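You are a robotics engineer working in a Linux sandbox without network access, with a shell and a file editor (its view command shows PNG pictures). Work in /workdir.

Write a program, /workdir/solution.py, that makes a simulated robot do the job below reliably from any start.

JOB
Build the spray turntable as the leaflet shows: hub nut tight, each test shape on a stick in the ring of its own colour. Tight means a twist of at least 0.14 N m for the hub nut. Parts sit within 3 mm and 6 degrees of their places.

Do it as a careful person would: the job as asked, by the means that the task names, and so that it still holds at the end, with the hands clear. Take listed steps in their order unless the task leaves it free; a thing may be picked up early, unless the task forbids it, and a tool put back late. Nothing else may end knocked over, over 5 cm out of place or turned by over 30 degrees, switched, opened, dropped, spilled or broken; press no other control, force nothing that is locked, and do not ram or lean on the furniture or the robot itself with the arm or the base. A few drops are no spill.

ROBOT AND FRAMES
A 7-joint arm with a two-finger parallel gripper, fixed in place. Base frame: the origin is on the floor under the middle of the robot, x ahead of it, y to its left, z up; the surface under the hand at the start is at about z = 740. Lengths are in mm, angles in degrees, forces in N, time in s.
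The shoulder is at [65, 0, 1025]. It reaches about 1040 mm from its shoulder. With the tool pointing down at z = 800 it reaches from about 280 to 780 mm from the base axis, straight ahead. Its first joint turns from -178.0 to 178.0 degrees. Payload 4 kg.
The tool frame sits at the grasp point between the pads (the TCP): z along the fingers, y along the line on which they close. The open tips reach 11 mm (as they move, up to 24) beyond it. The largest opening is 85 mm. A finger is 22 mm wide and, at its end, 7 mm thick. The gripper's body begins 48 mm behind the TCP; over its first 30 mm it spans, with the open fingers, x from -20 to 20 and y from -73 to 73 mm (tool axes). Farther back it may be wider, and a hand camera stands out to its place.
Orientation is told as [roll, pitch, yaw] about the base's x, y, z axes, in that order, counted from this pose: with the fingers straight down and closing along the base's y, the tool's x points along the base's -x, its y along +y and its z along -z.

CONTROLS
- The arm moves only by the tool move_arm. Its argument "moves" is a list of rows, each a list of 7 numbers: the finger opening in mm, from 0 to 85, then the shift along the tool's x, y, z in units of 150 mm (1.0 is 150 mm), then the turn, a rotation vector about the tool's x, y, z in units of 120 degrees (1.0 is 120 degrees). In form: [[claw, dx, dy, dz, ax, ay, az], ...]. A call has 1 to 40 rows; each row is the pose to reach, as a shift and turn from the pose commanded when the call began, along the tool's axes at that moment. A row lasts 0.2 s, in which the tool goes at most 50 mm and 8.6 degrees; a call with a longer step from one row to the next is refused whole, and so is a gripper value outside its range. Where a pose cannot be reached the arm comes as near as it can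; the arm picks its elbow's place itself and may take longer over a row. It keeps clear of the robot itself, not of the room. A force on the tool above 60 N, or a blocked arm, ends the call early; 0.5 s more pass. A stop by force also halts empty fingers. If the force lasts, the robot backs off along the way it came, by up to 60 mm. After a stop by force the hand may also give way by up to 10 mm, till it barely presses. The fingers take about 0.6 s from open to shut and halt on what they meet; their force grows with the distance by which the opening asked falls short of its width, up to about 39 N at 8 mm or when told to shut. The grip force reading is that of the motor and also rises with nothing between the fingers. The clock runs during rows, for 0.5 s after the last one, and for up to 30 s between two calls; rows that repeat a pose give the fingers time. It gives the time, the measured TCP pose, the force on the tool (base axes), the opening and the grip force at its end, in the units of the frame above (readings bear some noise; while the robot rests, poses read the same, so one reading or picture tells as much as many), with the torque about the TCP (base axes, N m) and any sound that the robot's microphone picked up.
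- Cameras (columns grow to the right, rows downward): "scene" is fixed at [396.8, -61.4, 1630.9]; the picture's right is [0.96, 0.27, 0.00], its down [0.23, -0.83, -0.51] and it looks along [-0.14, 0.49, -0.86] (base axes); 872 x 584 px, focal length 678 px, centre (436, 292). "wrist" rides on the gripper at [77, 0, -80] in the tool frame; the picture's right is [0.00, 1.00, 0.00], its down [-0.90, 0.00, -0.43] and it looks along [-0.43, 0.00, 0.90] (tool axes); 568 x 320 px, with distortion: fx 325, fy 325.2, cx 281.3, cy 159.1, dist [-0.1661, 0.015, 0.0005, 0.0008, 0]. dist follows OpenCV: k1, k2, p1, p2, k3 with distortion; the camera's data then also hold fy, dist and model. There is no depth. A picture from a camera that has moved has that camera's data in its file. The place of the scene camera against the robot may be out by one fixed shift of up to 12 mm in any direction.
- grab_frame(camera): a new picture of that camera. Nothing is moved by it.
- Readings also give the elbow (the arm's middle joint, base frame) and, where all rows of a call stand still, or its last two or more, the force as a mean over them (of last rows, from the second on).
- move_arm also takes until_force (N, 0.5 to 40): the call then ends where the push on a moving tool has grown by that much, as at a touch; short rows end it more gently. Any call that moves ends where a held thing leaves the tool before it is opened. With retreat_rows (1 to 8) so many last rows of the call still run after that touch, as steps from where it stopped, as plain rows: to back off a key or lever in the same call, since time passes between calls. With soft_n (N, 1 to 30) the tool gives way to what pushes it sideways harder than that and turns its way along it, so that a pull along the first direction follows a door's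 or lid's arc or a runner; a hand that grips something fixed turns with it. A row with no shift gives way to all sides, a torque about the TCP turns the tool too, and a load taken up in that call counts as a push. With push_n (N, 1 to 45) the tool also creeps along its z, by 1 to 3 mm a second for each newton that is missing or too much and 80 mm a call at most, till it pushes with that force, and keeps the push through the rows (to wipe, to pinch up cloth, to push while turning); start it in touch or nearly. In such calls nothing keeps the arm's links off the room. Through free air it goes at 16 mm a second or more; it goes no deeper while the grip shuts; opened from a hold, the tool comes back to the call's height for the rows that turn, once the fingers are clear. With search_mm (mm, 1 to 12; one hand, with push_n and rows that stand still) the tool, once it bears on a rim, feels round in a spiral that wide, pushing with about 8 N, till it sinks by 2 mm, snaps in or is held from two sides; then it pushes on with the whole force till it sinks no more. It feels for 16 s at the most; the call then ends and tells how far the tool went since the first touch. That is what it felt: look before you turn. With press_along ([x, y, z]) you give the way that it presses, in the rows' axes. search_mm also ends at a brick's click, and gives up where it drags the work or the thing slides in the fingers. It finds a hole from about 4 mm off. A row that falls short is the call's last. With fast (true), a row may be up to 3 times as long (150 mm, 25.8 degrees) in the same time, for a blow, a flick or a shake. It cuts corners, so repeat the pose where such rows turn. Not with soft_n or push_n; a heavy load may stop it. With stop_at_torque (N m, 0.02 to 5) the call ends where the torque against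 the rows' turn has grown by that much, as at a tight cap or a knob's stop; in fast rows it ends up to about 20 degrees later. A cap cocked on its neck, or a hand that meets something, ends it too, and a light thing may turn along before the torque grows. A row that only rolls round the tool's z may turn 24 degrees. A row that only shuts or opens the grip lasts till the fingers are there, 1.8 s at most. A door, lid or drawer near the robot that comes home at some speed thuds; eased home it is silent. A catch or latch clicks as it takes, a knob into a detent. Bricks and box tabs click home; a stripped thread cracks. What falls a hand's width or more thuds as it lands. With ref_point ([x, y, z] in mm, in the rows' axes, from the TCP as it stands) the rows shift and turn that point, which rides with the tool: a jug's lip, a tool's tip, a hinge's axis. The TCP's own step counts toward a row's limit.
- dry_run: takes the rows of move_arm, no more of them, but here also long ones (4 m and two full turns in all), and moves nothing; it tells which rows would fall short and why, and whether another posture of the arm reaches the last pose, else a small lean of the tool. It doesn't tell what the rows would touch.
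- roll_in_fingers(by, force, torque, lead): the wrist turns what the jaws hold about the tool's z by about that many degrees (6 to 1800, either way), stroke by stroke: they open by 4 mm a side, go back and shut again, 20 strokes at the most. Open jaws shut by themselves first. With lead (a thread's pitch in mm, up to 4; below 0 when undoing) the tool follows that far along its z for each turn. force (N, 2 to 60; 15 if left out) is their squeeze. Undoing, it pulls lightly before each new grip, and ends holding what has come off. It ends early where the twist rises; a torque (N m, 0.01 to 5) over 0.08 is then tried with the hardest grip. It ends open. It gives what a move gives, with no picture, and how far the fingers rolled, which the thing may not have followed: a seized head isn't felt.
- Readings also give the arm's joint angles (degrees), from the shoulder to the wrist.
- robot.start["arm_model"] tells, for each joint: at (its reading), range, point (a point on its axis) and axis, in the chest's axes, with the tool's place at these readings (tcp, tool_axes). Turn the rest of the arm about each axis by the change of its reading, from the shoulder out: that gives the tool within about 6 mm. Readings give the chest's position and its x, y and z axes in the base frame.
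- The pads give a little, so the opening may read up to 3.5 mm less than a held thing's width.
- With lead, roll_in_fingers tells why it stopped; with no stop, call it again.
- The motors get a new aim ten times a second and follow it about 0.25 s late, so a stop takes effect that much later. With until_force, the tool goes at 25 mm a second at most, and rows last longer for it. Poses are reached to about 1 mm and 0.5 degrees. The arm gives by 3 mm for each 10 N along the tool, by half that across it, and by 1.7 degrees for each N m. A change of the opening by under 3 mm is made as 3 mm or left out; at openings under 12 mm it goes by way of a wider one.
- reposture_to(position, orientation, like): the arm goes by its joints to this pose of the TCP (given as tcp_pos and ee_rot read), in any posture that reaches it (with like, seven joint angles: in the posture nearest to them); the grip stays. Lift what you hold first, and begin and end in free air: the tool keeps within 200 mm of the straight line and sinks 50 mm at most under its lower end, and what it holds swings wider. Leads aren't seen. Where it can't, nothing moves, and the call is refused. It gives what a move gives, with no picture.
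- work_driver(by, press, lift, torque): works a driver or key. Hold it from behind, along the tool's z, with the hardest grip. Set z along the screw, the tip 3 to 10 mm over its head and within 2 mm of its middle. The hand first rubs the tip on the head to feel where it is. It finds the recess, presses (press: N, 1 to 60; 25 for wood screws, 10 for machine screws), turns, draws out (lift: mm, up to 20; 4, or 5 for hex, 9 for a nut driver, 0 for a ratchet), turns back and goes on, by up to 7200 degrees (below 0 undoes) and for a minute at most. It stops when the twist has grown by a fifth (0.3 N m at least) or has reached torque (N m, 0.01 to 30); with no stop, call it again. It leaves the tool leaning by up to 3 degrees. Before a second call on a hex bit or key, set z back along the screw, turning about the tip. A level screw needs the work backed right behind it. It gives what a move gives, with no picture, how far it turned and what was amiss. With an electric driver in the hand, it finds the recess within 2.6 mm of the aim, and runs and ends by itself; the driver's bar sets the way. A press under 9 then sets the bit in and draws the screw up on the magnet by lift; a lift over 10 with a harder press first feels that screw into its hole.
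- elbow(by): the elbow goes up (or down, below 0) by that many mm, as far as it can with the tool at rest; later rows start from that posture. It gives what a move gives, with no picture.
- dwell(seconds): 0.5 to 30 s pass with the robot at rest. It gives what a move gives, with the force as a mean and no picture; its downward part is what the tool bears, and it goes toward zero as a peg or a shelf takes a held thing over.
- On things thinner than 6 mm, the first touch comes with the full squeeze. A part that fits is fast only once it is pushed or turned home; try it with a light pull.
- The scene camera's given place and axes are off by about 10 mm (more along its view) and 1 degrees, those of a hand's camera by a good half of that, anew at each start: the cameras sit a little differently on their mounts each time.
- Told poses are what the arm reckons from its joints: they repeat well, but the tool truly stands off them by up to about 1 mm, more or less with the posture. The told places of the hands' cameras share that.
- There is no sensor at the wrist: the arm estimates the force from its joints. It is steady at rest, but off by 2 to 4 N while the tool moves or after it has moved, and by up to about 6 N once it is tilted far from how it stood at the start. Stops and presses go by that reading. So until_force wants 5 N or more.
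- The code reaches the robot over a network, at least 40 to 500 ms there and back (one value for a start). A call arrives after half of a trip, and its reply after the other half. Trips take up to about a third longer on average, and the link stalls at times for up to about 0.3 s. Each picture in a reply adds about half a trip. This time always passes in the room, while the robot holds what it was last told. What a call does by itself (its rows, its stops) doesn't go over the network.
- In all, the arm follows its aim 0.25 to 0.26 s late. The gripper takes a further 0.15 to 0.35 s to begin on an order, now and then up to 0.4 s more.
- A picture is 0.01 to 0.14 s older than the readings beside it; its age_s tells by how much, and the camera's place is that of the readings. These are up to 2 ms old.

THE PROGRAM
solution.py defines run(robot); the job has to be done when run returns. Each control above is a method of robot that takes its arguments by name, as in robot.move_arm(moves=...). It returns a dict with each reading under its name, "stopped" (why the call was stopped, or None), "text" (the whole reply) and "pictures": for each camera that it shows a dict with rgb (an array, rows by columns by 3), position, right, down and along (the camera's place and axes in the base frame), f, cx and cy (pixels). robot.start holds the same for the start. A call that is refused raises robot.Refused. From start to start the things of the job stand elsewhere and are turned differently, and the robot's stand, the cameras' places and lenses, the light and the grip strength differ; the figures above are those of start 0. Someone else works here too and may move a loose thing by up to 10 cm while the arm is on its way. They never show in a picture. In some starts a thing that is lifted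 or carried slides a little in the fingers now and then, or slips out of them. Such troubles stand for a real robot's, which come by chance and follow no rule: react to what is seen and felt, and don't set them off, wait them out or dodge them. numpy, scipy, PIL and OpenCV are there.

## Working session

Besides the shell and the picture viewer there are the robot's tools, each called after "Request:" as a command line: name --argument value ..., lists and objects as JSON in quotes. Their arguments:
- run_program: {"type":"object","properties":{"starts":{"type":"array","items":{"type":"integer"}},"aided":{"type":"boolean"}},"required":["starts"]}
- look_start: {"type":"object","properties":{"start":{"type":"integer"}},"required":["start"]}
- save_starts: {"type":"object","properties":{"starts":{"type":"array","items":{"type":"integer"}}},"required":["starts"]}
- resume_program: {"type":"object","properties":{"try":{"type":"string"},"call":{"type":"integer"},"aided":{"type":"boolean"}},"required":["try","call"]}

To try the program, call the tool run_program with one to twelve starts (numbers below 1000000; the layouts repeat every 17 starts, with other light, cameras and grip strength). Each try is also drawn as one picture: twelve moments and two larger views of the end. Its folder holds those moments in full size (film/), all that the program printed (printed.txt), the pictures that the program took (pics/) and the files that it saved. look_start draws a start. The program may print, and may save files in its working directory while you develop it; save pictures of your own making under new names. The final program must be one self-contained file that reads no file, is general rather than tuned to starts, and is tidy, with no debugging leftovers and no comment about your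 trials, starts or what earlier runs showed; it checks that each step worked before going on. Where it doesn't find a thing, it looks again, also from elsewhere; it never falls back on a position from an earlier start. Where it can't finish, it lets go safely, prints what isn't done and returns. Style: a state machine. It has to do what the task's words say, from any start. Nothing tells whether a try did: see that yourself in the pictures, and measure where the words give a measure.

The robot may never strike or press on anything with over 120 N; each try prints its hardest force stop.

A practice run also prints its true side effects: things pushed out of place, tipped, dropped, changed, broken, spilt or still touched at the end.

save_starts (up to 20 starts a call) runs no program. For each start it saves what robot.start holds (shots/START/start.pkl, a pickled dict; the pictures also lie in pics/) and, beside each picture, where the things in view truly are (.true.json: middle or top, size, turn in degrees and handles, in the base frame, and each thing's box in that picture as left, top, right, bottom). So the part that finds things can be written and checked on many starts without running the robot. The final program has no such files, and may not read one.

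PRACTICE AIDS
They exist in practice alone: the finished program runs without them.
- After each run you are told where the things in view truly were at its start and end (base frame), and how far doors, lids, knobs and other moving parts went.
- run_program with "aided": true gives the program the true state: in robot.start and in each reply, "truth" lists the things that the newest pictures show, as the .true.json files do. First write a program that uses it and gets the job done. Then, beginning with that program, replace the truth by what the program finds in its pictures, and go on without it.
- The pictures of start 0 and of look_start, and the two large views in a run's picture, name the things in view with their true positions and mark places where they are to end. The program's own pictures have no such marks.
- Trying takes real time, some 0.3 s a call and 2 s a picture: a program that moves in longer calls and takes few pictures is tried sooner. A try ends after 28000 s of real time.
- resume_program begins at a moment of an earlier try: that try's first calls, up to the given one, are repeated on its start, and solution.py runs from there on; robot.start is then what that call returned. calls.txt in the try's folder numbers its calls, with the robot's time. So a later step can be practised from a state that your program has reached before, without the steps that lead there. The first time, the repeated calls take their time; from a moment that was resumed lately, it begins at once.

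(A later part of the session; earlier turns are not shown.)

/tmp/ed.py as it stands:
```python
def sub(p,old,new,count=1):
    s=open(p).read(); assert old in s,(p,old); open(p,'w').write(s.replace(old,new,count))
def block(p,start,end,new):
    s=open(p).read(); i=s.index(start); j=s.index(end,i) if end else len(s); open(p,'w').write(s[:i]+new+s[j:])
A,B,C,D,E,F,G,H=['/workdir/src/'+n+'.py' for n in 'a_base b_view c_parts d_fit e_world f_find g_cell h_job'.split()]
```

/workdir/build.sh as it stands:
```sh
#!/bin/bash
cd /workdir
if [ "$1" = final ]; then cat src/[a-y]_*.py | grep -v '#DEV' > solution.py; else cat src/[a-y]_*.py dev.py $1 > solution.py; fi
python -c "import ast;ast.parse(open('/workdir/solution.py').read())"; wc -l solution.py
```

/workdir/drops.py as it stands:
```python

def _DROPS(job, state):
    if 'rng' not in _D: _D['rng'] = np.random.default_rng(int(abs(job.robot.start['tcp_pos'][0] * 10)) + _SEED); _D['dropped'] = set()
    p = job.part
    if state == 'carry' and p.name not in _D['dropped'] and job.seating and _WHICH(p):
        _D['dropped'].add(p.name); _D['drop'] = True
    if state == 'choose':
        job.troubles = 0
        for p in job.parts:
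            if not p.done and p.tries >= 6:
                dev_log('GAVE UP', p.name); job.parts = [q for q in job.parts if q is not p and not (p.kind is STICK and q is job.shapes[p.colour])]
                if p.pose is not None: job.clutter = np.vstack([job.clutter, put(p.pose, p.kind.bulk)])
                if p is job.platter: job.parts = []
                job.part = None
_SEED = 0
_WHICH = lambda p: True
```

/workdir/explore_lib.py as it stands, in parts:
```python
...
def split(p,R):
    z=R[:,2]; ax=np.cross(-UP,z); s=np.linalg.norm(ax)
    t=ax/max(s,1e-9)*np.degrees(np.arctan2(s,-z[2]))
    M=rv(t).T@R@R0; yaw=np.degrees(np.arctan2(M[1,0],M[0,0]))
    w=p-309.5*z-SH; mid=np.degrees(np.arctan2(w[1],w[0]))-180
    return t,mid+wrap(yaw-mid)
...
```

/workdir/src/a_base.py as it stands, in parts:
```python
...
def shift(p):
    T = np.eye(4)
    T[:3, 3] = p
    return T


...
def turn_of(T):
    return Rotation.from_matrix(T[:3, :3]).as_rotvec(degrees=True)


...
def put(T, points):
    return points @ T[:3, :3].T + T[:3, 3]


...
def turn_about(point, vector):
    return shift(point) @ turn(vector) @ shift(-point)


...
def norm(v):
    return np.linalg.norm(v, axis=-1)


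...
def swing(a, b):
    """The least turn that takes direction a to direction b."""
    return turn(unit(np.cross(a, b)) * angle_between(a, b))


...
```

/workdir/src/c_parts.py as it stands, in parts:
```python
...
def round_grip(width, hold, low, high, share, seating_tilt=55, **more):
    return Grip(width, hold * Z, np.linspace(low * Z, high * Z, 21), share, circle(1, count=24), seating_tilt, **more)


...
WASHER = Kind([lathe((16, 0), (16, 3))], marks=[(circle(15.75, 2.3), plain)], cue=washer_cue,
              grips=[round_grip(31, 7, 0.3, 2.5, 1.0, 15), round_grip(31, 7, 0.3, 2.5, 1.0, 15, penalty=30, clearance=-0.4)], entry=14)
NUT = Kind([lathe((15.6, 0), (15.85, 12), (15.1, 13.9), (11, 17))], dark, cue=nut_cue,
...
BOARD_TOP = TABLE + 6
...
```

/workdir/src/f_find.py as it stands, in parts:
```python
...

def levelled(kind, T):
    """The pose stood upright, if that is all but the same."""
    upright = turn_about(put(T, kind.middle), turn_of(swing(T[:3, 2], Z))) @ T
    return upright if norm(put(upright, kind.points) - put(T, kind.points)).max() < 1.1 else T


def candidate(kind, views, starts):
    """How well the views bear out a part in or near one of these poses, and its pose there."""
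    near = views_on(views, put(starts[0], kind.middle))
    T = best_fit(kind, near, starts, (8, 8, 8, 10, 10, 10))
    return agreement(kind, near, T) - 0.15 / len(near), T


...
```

```bash
cd /workdir && cat > /tmp/e3.py <<'E'
exec(open('/tmp/ed.py').read())
block(F,'def levelled','def candidate(','''def levelled(kind, T):
    """The pose stood upright and on the board, as far as that is all but the same."""
    upright = turn_about(put(T, kind.middle), turn_of(swing(T[:3, 2], Z))) @ T
    if norm(put(upright, kind.points) - put(T, kind.points)).max() > 1.1:
        return T
    return shift((BOARD_TOP - upright[2, 3]) * Z) @ upright if abs(BOARD_TOP - upright[2, 3]) < 2.2 else upright


''')
sub(C,"round_grip(31, 7, 0.3, 2.5, 1.0, 15, penalty=30","round_grip(31, 7, 0.3, 2.5, 0.7, 15, penalty=30")
E
python /tmp/e3.py && ./build.sh drops.py && rm -rf runs/*/pics
```

```text
1644 solution.py
```

Request:
run_program --starts '[1,3,4,5,7,8,10,12]' --aided true

```text
start 1: the program ran to its end; ended at 3399 s after 1093 calls; force stops 0; side effects: none; picture: runs/030_start1/film.png
truly, at the start (base frame, mm): thrust bearing middle [2.0, 483.0, 752.0], turned 165.0 degrees; platter middle [4.0, 763.0, 764.0], turned -35.0 degrees; washer middle [-110.0, 647.0, 755.0], turned -45.0 degrees; holding stick middle [336.0, 495.0, 785.0], turned -45.0 degrees; test shape middle [404.0, 583.0, 757.0], turned -31.0 degrees; holding stick middle [375.0, 456.0, 785.0], turned -45.0 degrees; test shape middle [493.0, 297.0, 759.0], turned 165.0 degrees; holding stick middle [414.0, 418.0, 785.0], turned -45.0 degrees; test shape middle [298.0, 389.0, 763.0], turned 136.0 degrees; holding stick middle [453.0, 379.0, 785.0], turned -45.0 degrees;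 test shape middle [186.0, 416.0, 763.0], turned -109.0 degrees; hub nut middle [-28.0, 584.0, 754.0], turned -151.0 degrees; ink middle [554.0, 278.0, 777.0], turned -45.0 degrees; thinner middle [607.0, 232.0, 777.0], turned -45.0 degrees; fixative middle [628.0, 303.0, 777.0], turned -45.0 degrees; folded white t-shirt middle [610.0, 31.0, 771.0], turned -44.0 degrees
truly, at the end (base frame, mm): platter middle [147.0, 571.0, 793.0], turned -45.0 degrees; washer middle [97.0, 501.0, 788.0], turned -40.0 degrees; holding stick middle [84.0, 572.0, 815.0], turned -108.0 degrees; test shape middle [82.0, 572.0, 860.0], turned -90.0 degrees; holding stick middle [85.0, 453.0, 752.0], turned -174.0 degrees; test shape middle [493.0, 297.0, 759.0], turned 165.0 degrees; holding stick middle [94.0, 564.0, 793.0], turned 138.0 degrees; test shape middle [298.0, 389.0, 763.0], turned 136.0 degrees; holding stick middle [360.0, 421.0, 752.0], turned -118.0 degrees; test shape middle [186.0, 416.0, 763.0], turned -109.0 degrees; hub nut middle [147.0, 571.0, 824.0], turned 120.0 degrees; turntable board middle [140.0, 564.0, 750.0], turned -45.0 degrees; turntable leaflet middle [284.0, 890.0, 873.0], turned -49.0 degrees
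truly, parts that move: brown carton right wall turns from 90 (shut) to 0 (open) degrees: 2 at the start, 2 to 2 on the way, 2 at the end
thrust bearing: the arm was stopped on its way
platter: the arm was stopped on its way
washer: the arm was stopped on its way
washer: the fingers did not get hold of it
washer: the fingers did not get hold of it
washer: it could not be lifted
washer: the fingers did not get hold of it
washer: the fingers did not get hold of it
hub nut: the arm was stopped on its way
stick for the green ring: the arm was stopped on its way
stick for the blue ring: the arm was stopped on its way
stick for the blue ring: the fingers did not get hold of it
stick for the blue ring: the fingers did not get hold of it
stick for the red ring: the arm was stopped on its way
stick for the yellow ring: the arm was stopped on its way
red shape: the arm was stopped on its way
The turntable is built.

start 3: the program ran to its end; ended at 3292 s after 1112 calls; force stops 0; side effects: none; picture: runs/030_start3/film.png
truly, at the start (base frame, mm): thrust bearing middle [177.0, 499.0, 752.0], turned -136.0 degrees; platter middle [225.0, 690.0, 764.0], turned -137.0 degrees; washer middle [67.0, 612.0, 755.0], turned -45.0 degrees; holding stick middle [513.0, 460.0, 785.0], turned -45.0 degrees; test shape middle [427.0, 305.0, 763.0], turned -121.0 degrees; holding stick middle [552.0, 421.0, 785.0], turned -45.0 degrees; test shape middle [590.0, 195.0, 757.0], turned -16.0 degrees; holding stick middle [591.0, 382.0, 785.0], turned -45.0 degrees; test shape middle [612.0, 457.0, 763.0], turned -57.0 degrees; holding stick middle [630.0, 343.0, 785.0], turned -45.0 degrees; test shape middle [334.0, 359.0, 763.0], turned -117.0 degrees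; hub nut middle [60.0, 774.0, 754.0], turned -84.0 degrees
truly, at the end (base frame, mm): platter middle [324.0, 536.0, 793.0], turned -44.0 degrees; washer middle [295.0, 552.0, 789.0], turned -179.0 degrees; holding stick middle [385.0, 537.0, 820.0], turned -74.0 degrees; test shape middle [427.0, 306.0, 763.0], turned -121.0 degrees; holding stick middle [258.0, 672.0, 752.0], turned 115.0 degrees; test shape middle [590.0, 195.0, 757.0], turned -16.0 degrees; holding stick middle [337.0, 411.0, 752.0], turned -109.0 degrees; test shape middle [279.0, 332.0, 763.0], turned -176.0 degrees; holding stick middle [628.0, 349.0, 786.0], turned -41.0 degrees; test shape middle [334.0, 349.0, 763.0], turned -108.0 degrees; hub nut middle [324.0, 536.0, 824.0], turned -141.0 degrees; turntable foot middle [324.0, 536.0, 786.0], turned -45.0 degrees; turntable board middle [317.0, 529.0, 750.0], turned -45.0 degrees; turntable leaflet middle [528.0, 813.0, 873.0], turned -56.0 degrees
truly, parts that move: brown carton right bottom flap turns from 90 (shut) to 0 (open) degrees: -0 at the start, -0 to -0 on the way, -0 at the end; brown carton right wall turns from 90 (shut) to 0 (open) degrees: 2 at the start, 2 to 2 on the way, 2 at the end; brown carton right top flap turns from 90 (shut) to 0 (open) degrees: -0 at the start, -0 to -0 on the way, -0 at the end
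thrust bearing: the arm was stopped on its way
platter: the arm was stopped on its way
washer: the arm was stopped on its way
hub nut: the arm was stopped on its way
stick for the green ring: the arm was stopped on its way
stick for the blue ring: the arm was stopped on its way
stick for the red ring: the arm was stopped on its way
stick for the red ring: the fingers did not get hold of it
stick for the red ring: the fingers did not get hold of it
stick for the red ring: the fingers did not get hold of it
stick for the yellow ring: the arm was stopped on its way
stick for the yellow ring: the fingers did not get hold of it
stick for the yellow ring: the fingers did not get hold of it
stick for the yellow ring: the fingers did not get hold of it
green shape: the arm was stopped on its way
green shape: the fingers did not get hold of it
green shape: it could not be lifted
The turntable is built.

start 4: the program ran to its end; ended at 2460 s after 797 calls; force stops 0; side effects: t stick0 on the floor; picture: runs/030_start4/film.png
truly, at the start (base frame, mm): thrust bearing middle [470.0, 644.0, 752.0], turned 109.0 degrees; platter middle [665.0, 723.0, 764.0], turned 88.0 degrees; washer middle [480.0, 585.0, 755.0], turned -90.0 degrees; holding stick middle [688.0, 163.0, 785.0], turned -90.0 degrees; test shape middle [627.0, -23.0, 763.0], turned 38.0 degrees; holding stick middle [688.0, 108.0, 785.0], turned -90.0 degrees; test shape middle [588.0, 81.0, 763.0], turned -174.0 degrees; holding stick middle [688.0, 53.0, 785.0], turned -90.0 degrees; test shape middle [629.0, 174.0, 763.0], turned -64.0 degrees; holding stick middle [688.0, -2.0, 785.0], turned -90.0 degrees; test shape middle [766.0, 78.0, 763.0], turned 26.0 degrees; hub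 nut middle [552.0, 485.0, 754.0], turned -110.0 degrees; turntable foot middle [608.0, 350.0, 786.0], turned -90.0 degrees; turntable board middle [598.0, 350.0, 750.0], turned -90.0 degrees
truly, at the end (base frame, mm): platter middle [608.0, 350.0, 793.0], turned 89.0 degrees; washer middle [609.0, 350.0, 814.0], turned -16.0 degrees; test shape middle [627.0, -23.0, 763.0], turned 38.0 degrees; holding stick middle [605.0, 239.0, 785.0], turned -84.0 degrees; test shape middle [588.0, 81.0, 763.0], turned -174.0 degrees; holding stick middle [655.0, 256.0, 781.0], turned -74.0 degrees; test shape middle [629.0, 174.0, 763.0], turned -64.0 degrees; holding stick middle [639.0, 332.0, 796.0], turned 23.0 degrees; test shape middle [766.0, 78.0, 763.0], turned 26.0 degrees; hub nut middle [608.0, 350.0, 824.0], turned -61.0 degrees; turntable board middle [598.0, 350.0, 750.0], turned -90.0 degrees; turntable leaflet middle [952.0, 262.0, 873.0], turned -95.0 degrees
truly, parts that move: brown carton right top flap turns from 90 (shut) to 0 (open) degrees: -0 at the start, -0 to -0 on the way, -0 at the end; brown carton right wall turns from 90 (shut) to 0 (open) degrees: 2 at the start, 2 to 2 on the way, 2 at the end; brown carton right bottom flap turns from 90 (shut) to 0 (open) degrees: -0 at the start, -0 to -0 on the way, -0 at the end
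thrust bearing: the arm was stopped on its way
platter: the arm was stopped on its way
washer: the arm was stopped on its way
hub nut: the arm was stopped on its way
stick for the green ring: the arm was stopped on its way
stick for the blue ring: the arm was stopped on its way
stick for the red ring: the arm was stopped on its way
stick for the yellow ring: the arm was stopped on its way
The turntable is built.

start 5: the program ran to its end; ended at 2837 s after 1007 calls; force stops 0; side effects: none; picture: runs/030_start5/film.png
truly, at the start (base frame, mm): thrust bearing middle [121.0, 579.0, 752.0], turned 0.0 degrees; platter middle [39.0, 776.0, 764.0], turned 137.0 degrees; washer middle [-4.0, 612.0, 755.0], turned -45.0 degrees; holding stick middle [442.0, 460.0, 785.0], turned -45.0 degrees; test shape middle [513.0, 178.0, 757.0], turned 127.0 degrees; holding stick middle [481.0, 421.0, 785.0], turned -45.0 degrees; test shape middle [476.0, 332.0, 763.0], turned -13.0 degrees; holding stick middle [520.0, 382.0, 785.0], turned -45.0 degrees; test shape middle [286.0, 404.0, 763.0], turned -123.0 degrees; holding stick middle [559.0, 343.0, 785.0], turned -45.0 degrees; test shape middle [361.0, 343.0, 763.0], turned 101.0 degrees; hub nut middle [-148.0, 694.0, 754.0], turned 156.0 degrees; turntable foot middle [253.0, 536.0, 786.0], turned -45.0 degrees; turntable board middle [246.0, 529.0, 750.0], turned -45.0 degrees; ink middle [660.0, 243.0, 777.0], turned -45.0 degrees; fixative middle [734.0, 267.0, 777.0], turned -45.0 degrees
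truly, at the end (base frame, mm): platter middle [253.0, 536.0, 793.0], turned 150.0 degrees; washer middle [179.0, 516.0, 787.0], turned -52.0 degrees; holding stick middle [70.0, 697.0, 752.0], turned 148.0 degrees; test shape middle [513.0, 178.0, 757.0], turned 127.0 degrees; holding stick middle [388.0, 402.0, 752.0], turned -65.0 degrees; test shape middle [476.0, 332.0, 763.0], turned -13.0 degrees; holding stick middle [289.0, 527.0, 796.0], turned -148.0 degrees; test shape middle [286.0, 404.0, 763.0], turned -123.0 degrees; holding stick middle [198.0, 702.0, 752.0], turned 109.0 degrees; test shape middle [361.0, 343.0, 763.0], turned 101.0 degrees; hub nut middle [253.0, 536.0, 832.0], turned 20.0 degrees; turntable foot middle [253.0, 536.0, 786.0], turned -45.0 degrees; turntable board middle [246.0, 529.0, 750.0], turned -45.0 degrees; turntable leaflet middle [521.0, 768.0, 873.0], turned -47.0 degrees
truly, parts that move: brown carton right top flap turns from 90 (shut) to 0 (open) degrees: -0 at the start, -0 to -0 on the way, -0 at the end; brown carton right wall turns from 90 (shut) to 0 (open) degrees: 2 at the start, 2 to 2 on the way, 2 at the end; brown carton right bottom flap turns from 90 (shut) to 0 (open) degrees: -0 at the start, -0 to -0 on the way, -0 at the end
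thrust bearing: the arm was stopped on its way
platter: the arm was stopped on its way
washer: the arm was stopped on its way
washer: the fingers did not get hold of it
washer: the fingers did not get hold of it
washer: the fingers did not get hold of it
washer: the fingers did not get hold of it
washer: the fingers did not get hold of it
hub nut: the arm was stopped on its way
stick for the green ring: the arm was stopped on its way
stick for the blue ring: the arm was stopped on its way
stick for the blue ring: the fingers did not get hold of it
stick for the blue ring: the fingers did not get hold of it
stick for the red ring: the arm was stopped on its way
stick for the red ring: there is no way to its place
stick for the yellow ring: the arm was stopped on its way
stick for the yellow ring: there is no way to its place
stick for the yellow ring: the fingers did not get hold of it
The turntable is built.

start 7: the program ran to its end; ended at 2845 s after 976 calls; force stops 0; side effects: none; picture: runs/030_start7/film.png
truly, at the start (base frame, mm): thrust bearing middle [155.0, 504.0, 752.0], turned 150.0 degrees; platter middle [89.0, 829.0, 764.0], turned 50.0 degrees; washer middle [32.0, 647.0, 755.0], turned -45.0 degrees; holding stick middle [478.0, 495.0, 785.0], turned -45.0 degrees; test shape middle [544.0, 337.0, 763.0], turned -137.0 degrees; holding stick middle [517.0, 456.0, 785.0], turned -45.0 degrees; test shape middle [444.0, 372.0, 763.0], turned 127.0 degrees; holding stick middle [555.0, 418.0, 785.0], turned -45.0 degrees; test shape middle [354.0, 470.0, 763.0], turned 50.0 degrees; holding stick middle [594.0, 379.0, 785.0], turned -45.0 degrees; test shape middle [477.0, 219.0, 763.0], turned -62.0 degrees; hub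 nut middle [-42.0, 656.0, 754.0], turned -166.0 degrees; turntable board middle [281.0, 564.0, 750.0], turned -45.0 degrees; turntable foot middle [289.0, 571.0, 786.0], turned -45.0 degrees; ink middle [695.0, 278.0, 777.0], turned -45.0 degrees; thinner middle [748.0, 232.0, 777.0], turned -45.0 degrees
truly, at the end (base frame, mm): platter middle [288.0, 572.0, 793.0], turned -45.0 degrees; washer middle [289.0, 572.0, 814.0], turned -160.0 degrees; holding stick middle [349.0, 572.0, 820.0], turned 178.0 degrees; test shape middle [544.0, 337.0, 763.0], turned -137.0 degrees; holding stick middle [246.0, 656.0, 752.0], turned 163.0 degrees; test shape middle [444.0, 372.0, 763.0], turned 127.0 degrees; holding stick middle [437.0, 476.0, 785.0], turned -34.0 degrees; test shape middle [334.0, 479.0, 763.0], turned 66.0 degrees; holding stick middle [392.0, 485.0, 752.0], turned -155.0 degrees; test shape middle [477.0, 219.0, 763.0], turned -62.0 degrees; hub nut middle [288.0, 572.0, 824.0], turned -160.0 degrees; turntable board middle [281.0, 564.0, 750.0], turned -45.0 degrees; turntable leaflet middle [519.0, 818.0, 873.0], turned -44.0 degrees
truly, parts that move: brown carton right bottom flap turns from 90 (shut) to 0 (open) degrees: -0 at the start, -0 to -0 on the way, -0 at the end; brown carton right top flap turns from 90 (shut) to 0 (open) degrees: -0 at the start, -0 to -0 on the way, -0 at the end; brown carton back wall turns from 90 (shut) to 0 (open) degrees: 178 at the start, 178 to 178 on the way, 178 at the end; brown carton right wall turns from 90 (shut) to 0 (open) degrees: 2 at the start, 2 to 2 on the way, 2 at the end
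thrust bearing: the arm was stopped on its way
platter: the arm was stopped on its way
washer: the arm was stopped on its way
hub nut: the arm was stopped on its way
stick for the green ring: the arm was stopped on its way
stick for the blue ring: the arm was stopped on its way
stick for the blue ring: the arm was stopped on its way
stick for the red ring: the arm was stopped on its way
stick for the yellow ring: the arm was stopped on its way
stick for the yellow ring: the fingers did not get hold of it
green shape: it could not be lifted
green shape: no grasp reaches it
green shape: no grasp reaches it
green shape: no grasp reaches it
green shape: no grasp reaches it
green shape: no grasp reaches it
The turntable is built.

start 8: the program ran to its end; ended at 2920 s after 876 calls; force stops 0; side effects: t stick3 on the floor; picture: runs/030_start8/film.png
truly, at the start (base frame, mm): thrust bearing middle [37.0, 518.0, 752.0], turned 144.0 degrees; platter middle [-11.0, 790.0, 764.0], turned -20.0 degrees; washer middle [-110.0, 647.0, 755.0], turned -45.0 degrees; holding stick middle [336.0, 495.0, 785.0], turned -45.0 degrees; test shape middle [296.0, 363.0, 763.0], turned 142.0 degrees; holding stick middle [375.0, 456.0, 785.0], turned -45.0 degrees; test shape middle [402.0, 345.0, 763.0], turned 59.0 degrees; holding stick middle [414.0, 418.0, 785.0], turned -45.0 degrees; test shape middle [553.0, 382.0, 763.0], turned -73.0 degrees; holding stick middle [453.0, 379.0, 785.0], turned -45.0 degrees; test shape middle [451.0, 255.0, 757.0], turned 167.0 degrees; hub nut middle [-132.0, 575.0, 752.0], turned -33.0 degrees; ink middle [554.0, 278.0, 777.0], turned -45.0 degrees; thinner middle [607.0, 232.0, 777.0], turned -45.0 degrees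; fixative middle [628.0, 303.0, 777.0], turned -45.0 degrees
truly, at the end (base frame, mm): platter middle [147.0, 571.0, 793.0], turned -106.0 degrees; washer middle [148.0, 572.0, 814.0], turned 34.0 degrees; holding stick middle [199.0, 473.0, 752.0], turned -26.0 degrees; test shape middle [296.0, 363.0, 763.0], turned 142.0 degrees; holding stick middle [289.0, 690.0, 746.0], turned -136.0 degrees; test shape middle [402.0, 345.0, 763.0], turned 59.0 degrees; holding stick middle [146.0, 533.0, 795.0], turned -42.0 degrees; test shape middle [553.0, 382.0, 763.0], turned -73.0 degrees; holding stick middle [-70.0, 355.0, 6.0], turned -135.0 degrees; test shape middle [451.0, 255.0, 757.0], turned 167.0 degrees; hub nut middle [147.0, 571.0, 824.0], turned 79.0 degrees; turntable board middle [140.0, 564.0, 750.0], turned -45.0 degrees; turntable leaflet middle [412.0, 713.0, 873.0], turned -46.0 degrees
truly, parts that move: brown carton right wall turns from 90 (shut) to 0 (open) degrees: 2 at the start, 2 to 2 on the way, 2 at the end
thrust bearing: the arm was stopped on its way
platter: the arm was stopped on its way
washer: the arm was stopped on its way
hub nut: the arm was stopped on its way
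stick for the green ring: the arm was stopped on its way
stick for the blue ring: the arm was stopped on its way
stick for the blue ring: the fingers did not get hold of it
stick for the blue ring: the fingers did not get hold of it
stick for the blue ring: no grasp reaches it
stick for the red ring: the arm was stopped on its way
stick for the red ring: no grasp reaches it
stick for the red ring: no grasp reaches it
stick for the red ring: no grasp reaches it
stick for the yellow ring: the arm was stopped on its way
stick for the yellow ring: no grasp reaches it
stick for the yellow ring: no grasp reaches it
The turntable is built.

start 10: the program ran to its end; ended at 79 s after 92 calls; force stops 0; side effects: none; picture: runs/030_start10/film.png
truly, at the start (base frame, mm): thrust bearing middle [265.0, 631.0, 752.0], turned 32.0 degrees; platter middle [111.0, 795.0, 764.0], turned 162.0 degrees; washer middle [67.0, 612.0, 755.0], turned -45.0 degrees; holding stick middle [513.0, 460.0, 785.0], turned -45.0 degrees; test shape middle [690.0, 372.0, 763.0], turned -81.0 degrees; holding stick middle [552.0, 421.0, 785.0], turned -45.0 degrees; test shape middle [640.0, 446.0, 763.0], turned 69.0 degrees; holding stick middle [591.0, 382.0, 785.0], turned -45.0 degrees; test shape middle [498.0, 277.0, 763.0], turned -106.0 degrees; holding stick middle [630.0, 343.0, 785.0], turned -45.0 degrees; test shape middle [531.0, 549.0, 763.0], turned -56.0 degrees; hub nut middle [16.0, 590.0, 754.0], turned 10.0 degrees; turntable foot middle [324.0, 536.0, 786.0], turned -45.0 degrees; turntable board middle [317.0, 529.0, 750.0], turned -45.0 degrees
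truly, at the end (base frame, mm): thrust bearing middle [265.0, 631.0, 752.0], turned 32.0 degrees; platter middle [111.0, 795.0, 764.0], turned 162.0 degrees; washer middle [67.0, 612.0, 755.0], turned -45.0 degrees; holding stick middle [513.0, 460.0, 785.0], turned -45.0 degrees; test shape middle [690.0, 372.0, 763.0], turned -81.0 degrees; holding stick middle [552.0, 421.0, 785.0], turned -45.0 degrees; test shape middle [640.0, 446.0, 763.0], turned 69.0 degrees; holding stick middle [591.0, 382.0, 785.0], turned -45.0 degrees; test shape middle [498.0, 277.0, 763.0], turned -106.0 degrees; holding stick middle [630.0, 343.0, 785.0], turned -45.0 degrees; test shape middle [531.0, 549.0, 763.0], turned -56.0 degrees; hub nut middle [16.0, 590.0, 754.0], turned 10.0 degrees; turntable foot middle [324.0, 536.0, 786.0], turned -45.0 degrees; turntable board middle [317.0, 529.0, 750.0], turned -45.0 degrees; turntable leaflet middle [521.0, 816.0, 873.0], turned -49.0 degrees
Start: the wrist camera does not see the foot
Start: the wrist camera does not see the foot
Start: the wrist camera does not see the foot
Start: the wrist camera does not see the foot
Start: the wrist camera does not see the foot
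Start: the wrist camera does not see the foot
Start: the wrist camera does not see the foot
Start: the wrist camera does not see the foot
Start: the wrist camera does not see the foot
Start: the wrist camera does not see the foot
Start: the wrist camera does not see the foot
Start: the wrist camera does not see the foot
Start: the wrist camera does not see the foot
Start: the wrist camera does not see the foot
Start: the wrist camera does not see the foot
Start: the wrist camera does not see the foot
Start: the wrist camera does not see the foot
Start: the wrist camera does not see the foot
Start: the wrist camera does not see the foot
Start: the wrist camera does not see the foot
Start: the wrist camera does not see the foot
Start: the wrist camera does not see the foot
Start: the wrist camera does not see the foot
Start: the wrist camera does not see the foot
Start: the wrist camera does not see the foot
Start: the wrist camera does not see the foot
Start: the wrist camera does not see the foot
Start: the wrist camera does not see the foot
Start: the wrist camera does not see the foot
Start: the wrist camera does not see the foot
Not done: thrust bearing, platter, washer, hub nut, stick for the green ring, stick for the blue ring, stick for the red ring, stick for the yellow ring, green shape, blue shape, red shape, yellow shape

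start 12: the program ran to its end; ended at 2869 s after 901 calls; force stops 0; side effects: none; picture: runs/030_start12/film.png
truly, at the start (base frame, mm): thrust bearing middle [451.0, 692.0, 752.0], turned -6.0 degrees; platter middle [641.0, 539.0, 764.0], turned 21.0 degrees; washer middle [480.0, 535.0, 755.0], turned -90.0 degrees; holding stick middle [688.0, 113.0, 785.0], turned -90.0 degrees; test shape middle [542.0, -129.0, 757.0], turned -118.0 degrees; holding stick middle [688.0, 58.0, 785.0], turned -90.0 degrees; test shape middle [714.0, 176.0, 763.0], turned -29.0 degrees; holding stick middle [688.0, 3.0, 785.0], turned -90.0 degrees; test shape middle [576.0, 111.0, 763.0], turned 14.0 degrees; holding stick middle [688.0, -52.0, 785.0], turned -90.0 degrees; test shape middle [525.0, 37.0, 763.0], turned 138.0 degrees; hub nut middle [488.0, 372.0, 754.0], turned 91.0 degrees; turntable board middle [598.0, 300.0, 750.0], turned -90.0 degrees; turntable foot middle [608.0, 300.0, 786.0], turned -90.0 degrees
truly, at the end (base frame, mm): platter middle [637.0, 324.0, 793.0], turned 52.0 degrees; washer middle [637.0, 325.0, 814.0], turned -105.0 degrees; holding stick middle [572.0, 477.0, 752.0], turned -124.0 degrees; test shape middle [542.0, -129.0, 757.0], turned -118.0 degrees; holding stick middle [643.0, 191.0, 752.0], turned 163.0 degrees; test shape middle [716.0, 214.0, 763.0], turned -29.0 degrees; holding stick middle [657.0, 193.0, 752.0], turned 165.0 degrees; test shape middle [578.0, 147.0, 763.0], turned 15.0 degrees; holding stick middle [687.0, -8.0, 786.0], turned -104.0 degrees; test shape middle [527.0, 74.0, 763.0], turned 139.0 degrees; hub nut middle [637.0, 325.0, 824.0], turned 30.0 degrees; turntable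 foot middle [637.0, 325.0, 786.0], turned -91.0 degrees; turntable board middle [597.0, 337.0, 750.0], turned -89.0 degrees; turntable leaflet middle [919.0, 390.0, 873.0], turned -84.0 degrees
truly, parts that move: brown carton right bottom flap turns from 90 (shut) to 0 (open) degrees: -0 at the start, -0 to -0 on the way, -0 at the end; brown carton right wall turns from 90 (shut) to 0 (open) degrees: 2 at the start, 2 to 2 on the way, 2 at the end; brown carton back wall turns from 90 (shut) to 0 (open) degrees: 178 at the start, 178 to 178 on the way, 178 at the end
thrust bearing: the arm was stopped on its way
platter: the arm was stopped on its way
washer: the arm was stopped on its way
hub nut: the arm was stopped on its way
hub nut: the turntable has moved
stick for the green ring: the arm was stopped on its way
stick for the blue ring: the arm was stopped on its way
stick for the red ring: the arm was stopped on its way
stick for the yellow ring: the arm was stopped on its way
stick for the yellow ring: the fingers did not get hold of it
stick for the yellow ring: the fingers did not get hold of it
The turntable is built.
```

```bash
cd /workdir; head -8 runs/030_start10/log.txt | cut -c1-200; for s in 1 3 4 5 7 8 12; do echo == $s; grep -E 'GAVE|Traceback|Error|STOP .*reach|sound' runs/030_start$s/log.txt | grep -v thud | cut -c1-150 | sort | uniq -c | sort -rn | head -8; done
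```

```text
[0] ORIENT   (view 0)
[0] SURVEY   (view 1)
TROUBLE the wrist camera does not see the foot
[7] RECOVER   (view 2)
[7] ORIENT   (view 2)
[7] SURVEY   (view 3)
TROUBLE the wrist camera does not see the foot
[9] RECOVER   (view 4)
== 1
      1 GAVE UP washer
      1 GAVE UP stick for the yellow ring
      1 GAVE UP stick for the green ring
      1 GAVE UP stick for the blue ring
== 3
      1 GAVE UP washer
      1 GAVE UP stick for the yellow ring
      1 GAVE UP stick for the red ring
      1 GAVE UP stick for the blue ring
      1 GAVE UP green shape
== 4
      1 GAVE UP stick for the yellow ring
      1 GAVE UP stick for the red ring
      1 GAVE UP stick for the green ring
      1 GAVE UP stick for the blue ring
== 5
      1 GAVE UP washer
      1 GAVE UP stick for the yellow ring
      1 GAVE UP stick for the red ring
      1 GAVE UP stick for the green ring
      1 GAVE UP stick for the blue ring
      1 GAVE UP hub nut
== 7
      1 GAVE UP stick for the yellow ring
      1 GAVE UP stick for the red ring
      1 GAVE UP stick for the blue ring
      1 GAVE UP green shape
== 8
      1 GAVE UP stick for the yellow ring
      1 GAVE UP stick for the red ring
      1 GAVE UP stick for the green ring
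      1 GAVE UP stick for the blue ring
== 12
      1 GAVE UP stick for the yellow ring
      1 GAVE UP stick for the red ring
      1 GAVE UP stick for the green ring
      1 GAVE UP stick for the blue ring
```

```bash
cd /workdir && cat > /workdir/story.py <<'E'
"""story.py RUN NAME : compact history of one part after its drop"""
import sys,re
L=open(f'/workdir/runs/{sys.argv[1]}/log.txt').read().split('\n'); key=sys.argv[2]; on=False; out=[]
for l in L:
    m=re.match(r'\[(\d+)\] (\w+) (.*?) +\(view (\d+)\)',l)
    if m:
        on=key in m[3] and (m[2]!='CHOOSE')
        if on and m[2] in('SEARCH','EXAMINE'): out.append('\n%s@%s'%(m[2][:3],m[4]))
        elif on and m[2] in('INSERT','SET_DOWN','TIGHTEN','STRAIGHTEN'): out.append(m[2][:3])
        continue
    if not on or not l.strip(): continue
    l=l.strip()
    if l.startswith('measure'):
        if 'platter' in l and key!='platter' or 'measure foot' in l: continue
        l=re.sub(r'measure \D+?(?=\[)','',l); l=re.sub(r' yaw \S+','',l)
    elif l.startswith('stock'): l='miss'+str(key in l.split('missing')[1])
    elif l.startswith(('carrier','still','sound','STOP stopped','roll')): continue
    elif l.startswith('TROUBLE the arm'): continue
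    elif l.startswith('hand'): l=l.split(' w ')[0]
    elif l.startswith('insert'): l='left'+l.split('left')[1].split('[')[0]
    out.append(re.sub(r' +',' ',l))
print(' | '.join(out))
E
for s in 1 3 5; do echo == $s; python story.py 030_start$s washer | cut -c1-420; done
```

```text
== 1

EXA@75 | [-109.6 647.8 756.2] tilt 2.8 0.95 0.95 0.82 err [0.4 0.8 1.2] tilt 0 | plan seat w 31 lean 0 > 0 hold [-0. -0. 0.5] | [-109.7 647.8 756.2] tilt 3.0 0.95 0.95 0.81 0.93 err [0.3 0.8 1.2] tilt 0 | width 31.3 | DROP at row 9 of 14 [147.0, 571.5, 864.3] | STOP the held thing left the tool ['joint angles: [55.9, 58.7, -58.4, 70.9, 48.7, 75.4, -37.2]'] to [147.2 571.3 864.4] (array([0., 0., 0.]), np.float64(-105.
SEA@79 | missFalse | 
EXA@87 | [ 76.7 579.1 788.9] tilt 1.7 0.77 0.66 0.84 err [-0.3 1.1 0.9] tilt 178 | plan seat w 31 lean 0 > 0 hold [ 0. -0. 1.4] | [ 76.7 579.2 788.9] tilt 2.7 0.82 0.63 0.72 0.80 err [-0.3 1.2 0.9] tilt 178 | width 18.7 | TROUBLE the fingers did not get hold of it | 
SEA@91 | missFalse | 
EXA@99 | [ 70.7 588.4 789. ] tilt 2.7 0.88 0.77 0.84 err [-0.3 0.4 1. ] tilt 178 | plan seat w 31 lean 0 > 0 hold [-0. 0. 1.] | [ 70.7 588.4 789.2] tilt 3.0 0.88 0.79 0.83 0.84 err [-0.3 0.4 1.2] tilt 178 | width 19.4 | TROUBLE the fingers did not get hold of it | 
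SEA@103 | missFalse | 
EXA@111 | [ 69. 582.8 788.6] tilt 1.5 0.86 0.67 0.86 err [-0. 0.8 0.6] tilt 178 | plan seat w 31 lean 0 > 0 hold [-0. -0. 1.1] | [ 69.3 582.6 788.1] tilt 3.8 0.77 0.89 0.59 0.85 err [0.3 0.6 0.1] tilt 178 | width 32.0 | TROUBLE it could not be lifted | 
SEA@115 | missFalse | 
EXA@123 | [ 68.8 582.5 788.6] tilt 1.2 0.87 0.72 0.84 err [-0.2 0.5 0.6] tilt 178 | plan seat w 31 lean 0 > 0 hold [-0. -0. 1.3] | [ 68.7 582.4 788.5] tilt 1.2 0.86 0.70 0.81 0.95 err [-0.3 0.4 0.5] tilt 178 | width 18.7 | TROUBLE the fingers did not get hold of it | 
SEA@127 | missFalse | 
EXA@135 | [ 66.2 588.1 788.4] tilt 1.2 0.90 0.73 0.90 err [0.2 0.1 0.4] tilt 178 | plan seat w 31 lean 0 > 0 hold [0. 0. 1.6] | [ 66.4 587.8 788.1] tilt 3.6 0.78 0.88 0.70 0.80 err [ 0.4 -0.2 0.1] tilt 178 | width 18.7 | TROUBLE the fingers did not get hold of it | 
SEA@139 | missFalse
== 3

EXA@55 | [ 67.5 611.7 755.6] tilt 0.4 0.86 0.95 0.93 err [ 0.5 -0.3 0.6] tilt 0 | plan seat w 31 lean 0 > 0 hold [ 0. -0. 0.] | [ 67.5 611.7 755.7] tilt 1.0 0.87 0.96 0.90 0.94 err [ 0.5 -0.3 0.7] tilt 0 | width 32.0 | DROP at row 13 of 16 [324.0, 535.3, 863.9] | STOP the held thing left the tool ['joint angles: [41.3, 59.1, -54.4, 65.6, 46.0, 76.2, -31.2]'] to [324.3 535.5 863.8] (array([-0.2, 0.1, 0. ]), np.float64
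SEA@59 | missTrue | 
SEA@67 | missTrue | 
SEA@75 | missTrue | 
SEA@83 | missTrue | 
SEA@91 | missTrue | 
SEA@99 | missTrue
== 5

EXA@50 | [ -4.1 612.1 756.4] tilt 1.9 0.84 0.90 0.95 err [-0.1 0.1 1.4] tilt 0 | plan seat w 31 lean 10 > 10 hold [-0.2 0. 1.1] | [ -4. 611.9 756.4] tilt 2.1 0.83 0.91 0.94 0.94 err [ 0. -0.1 1.4] tilt 0 | width 31.9 | DROP at row 13 of 17 [251.2, 533.4, 864.5] | STOP the held thing left the tool ['joint angles: [39.3, 52.4, -58.1, 86.7, 52.8, 59.1, -33.6]'] to [251.6 533.7 864.8] (array([ 9.6, -2.6, 0. ]), np.float6
SEA@54 | missFalse | 
EXA@62 | [185. 514.8 788.1] tilt 2.1 0.84 0.91 0.75 err [-1. -0.2 1.1] tilt 3 | plan seat w 31 lean 0 > 0 hold [0. 0. 1.6] | [185. 514.9 788.2] tilt 2.3 0.87 0.88 0.75 0.92 err [-1. -0.1 1.2] tilt 3 | width 19.2 | TROUBLE the fingers did not get hold of it | 
SEA@66 | missFalse | 
EXA@74 | [184.8 515.4 788.2] tilt 2.1 0.86 0.93 0.79 err [-0.2 0.4 1.2] tilt 3 | plan seat w 31 lean 0 > 0 hold [ 0. -0. 1.5] | [184.8 515.6 788. ] tilt 2.6 0.89 0.88 0.77 0.90 err [-0.2 0.6 1. ] tilt 3 | width 18.8 | TROUBLE the fingers did not get hold of it | 
SEA@78 | missFalse | 
EXA@86 | [181.2 516.9 787.5] tilt 4.8 0.89 0.84 0.82 err [-0.8 0.9 0.5] tilt 3 | plan seat w 31 lean 1 > 5 hold [0. 0.1 1.6] | [181.5 516.7 787.8] tilt 1.7 0.82 0.88 0.77 0.83 err [-0.5 0.7 0.8] tilt 3 | width 18.8 | TROUBLE the fingers did not get hold of it | 
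SEA@90 | missFalse | 
EXA@98 | [179.4 516.3 787.6] tilt 3.2 0.90 0.87 0.82 err [-0.6 0.3 0.6] tilt 3 | plan seat w 31 lean 0 > 0 hold [-0. 0. 1.3] | [179.5 516.3 787.8] tilt 2.2 0.89 0.87 0.81 0.83 err [-0.5 0.3 0.8] tilt 3 | width 18.8 | TROUBLE the fingers did not get hold of it | 
SEA@102 | missFalse | 
EXA@110 | [179.6 516.6 787.8] tilt 2.0 0.91 0.92 0.87 err [-0.4 0.6 0.8] tilt 3 | plan seat w 31 lean 0 > 0 hold [ 0. -0. 1.5] | [179.7 516.6 787.8] tilt 1.6 0.91 0.93 0.85 0.86 err [-0.3 0.6 0.8] tilt 3 | width 18.8 | TROUBLE the fingers did not get hold of it | 
SEA@114 | missFalse
```

```bash
cd /workdir && ls && wc -l src/* && cat build.sh && ls runs | tail -30 && df -h . | tail -1
```

```text
arm2.py
build.sh
collect.py
dev.py
drops.py
explore_lib.py
fitshape.py
lib.py
lst.py
mont.py
pics
pr.sh
rs.py
runs
shots
solution.py
src
start0
story.py
sv.py
t1.py
t2.py
t3.py
t4.py
t5.py
t6.py
t7.py
t8.py
t9.py
tplan.py
v
vis.py
  254 src/a_base.py
  156 src/b_view.py
  150 src/c_parts.py
  127 src/d_fit.py
  153 src/e_world.py
  118 src/f_find.py
  179 src/g_cell.py
  405 src/h_job.py
 1542 total
#!/bin/bash
cd /workdir
if [ "$1" = final ]; then cat src/[a-y]_*.py | grep -v '#DEV' > solution.py; else cat src/[a-y]_*.py dev.py $1 > solution.py; fi
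python -c "import ast;ast.parse(open('/workdir/solution.py').read())"; wc -l solution.py
016_start6
016_start8
016_start9
018_start0
019_start0
019_start9
020_start0
020_start3
021_start0
022_start0
023_start0
024_start0
025_start0
026_start0
026_start1
026_start11
026_start2
026_start6
026_start9
027_start9
028_start9
029_start9
030_start1
030_start10
030_start12
030_start3
030_start4
030_start5
030_start7
030_start8
/dev/vda        252G  3.8G   78G   5% /
```

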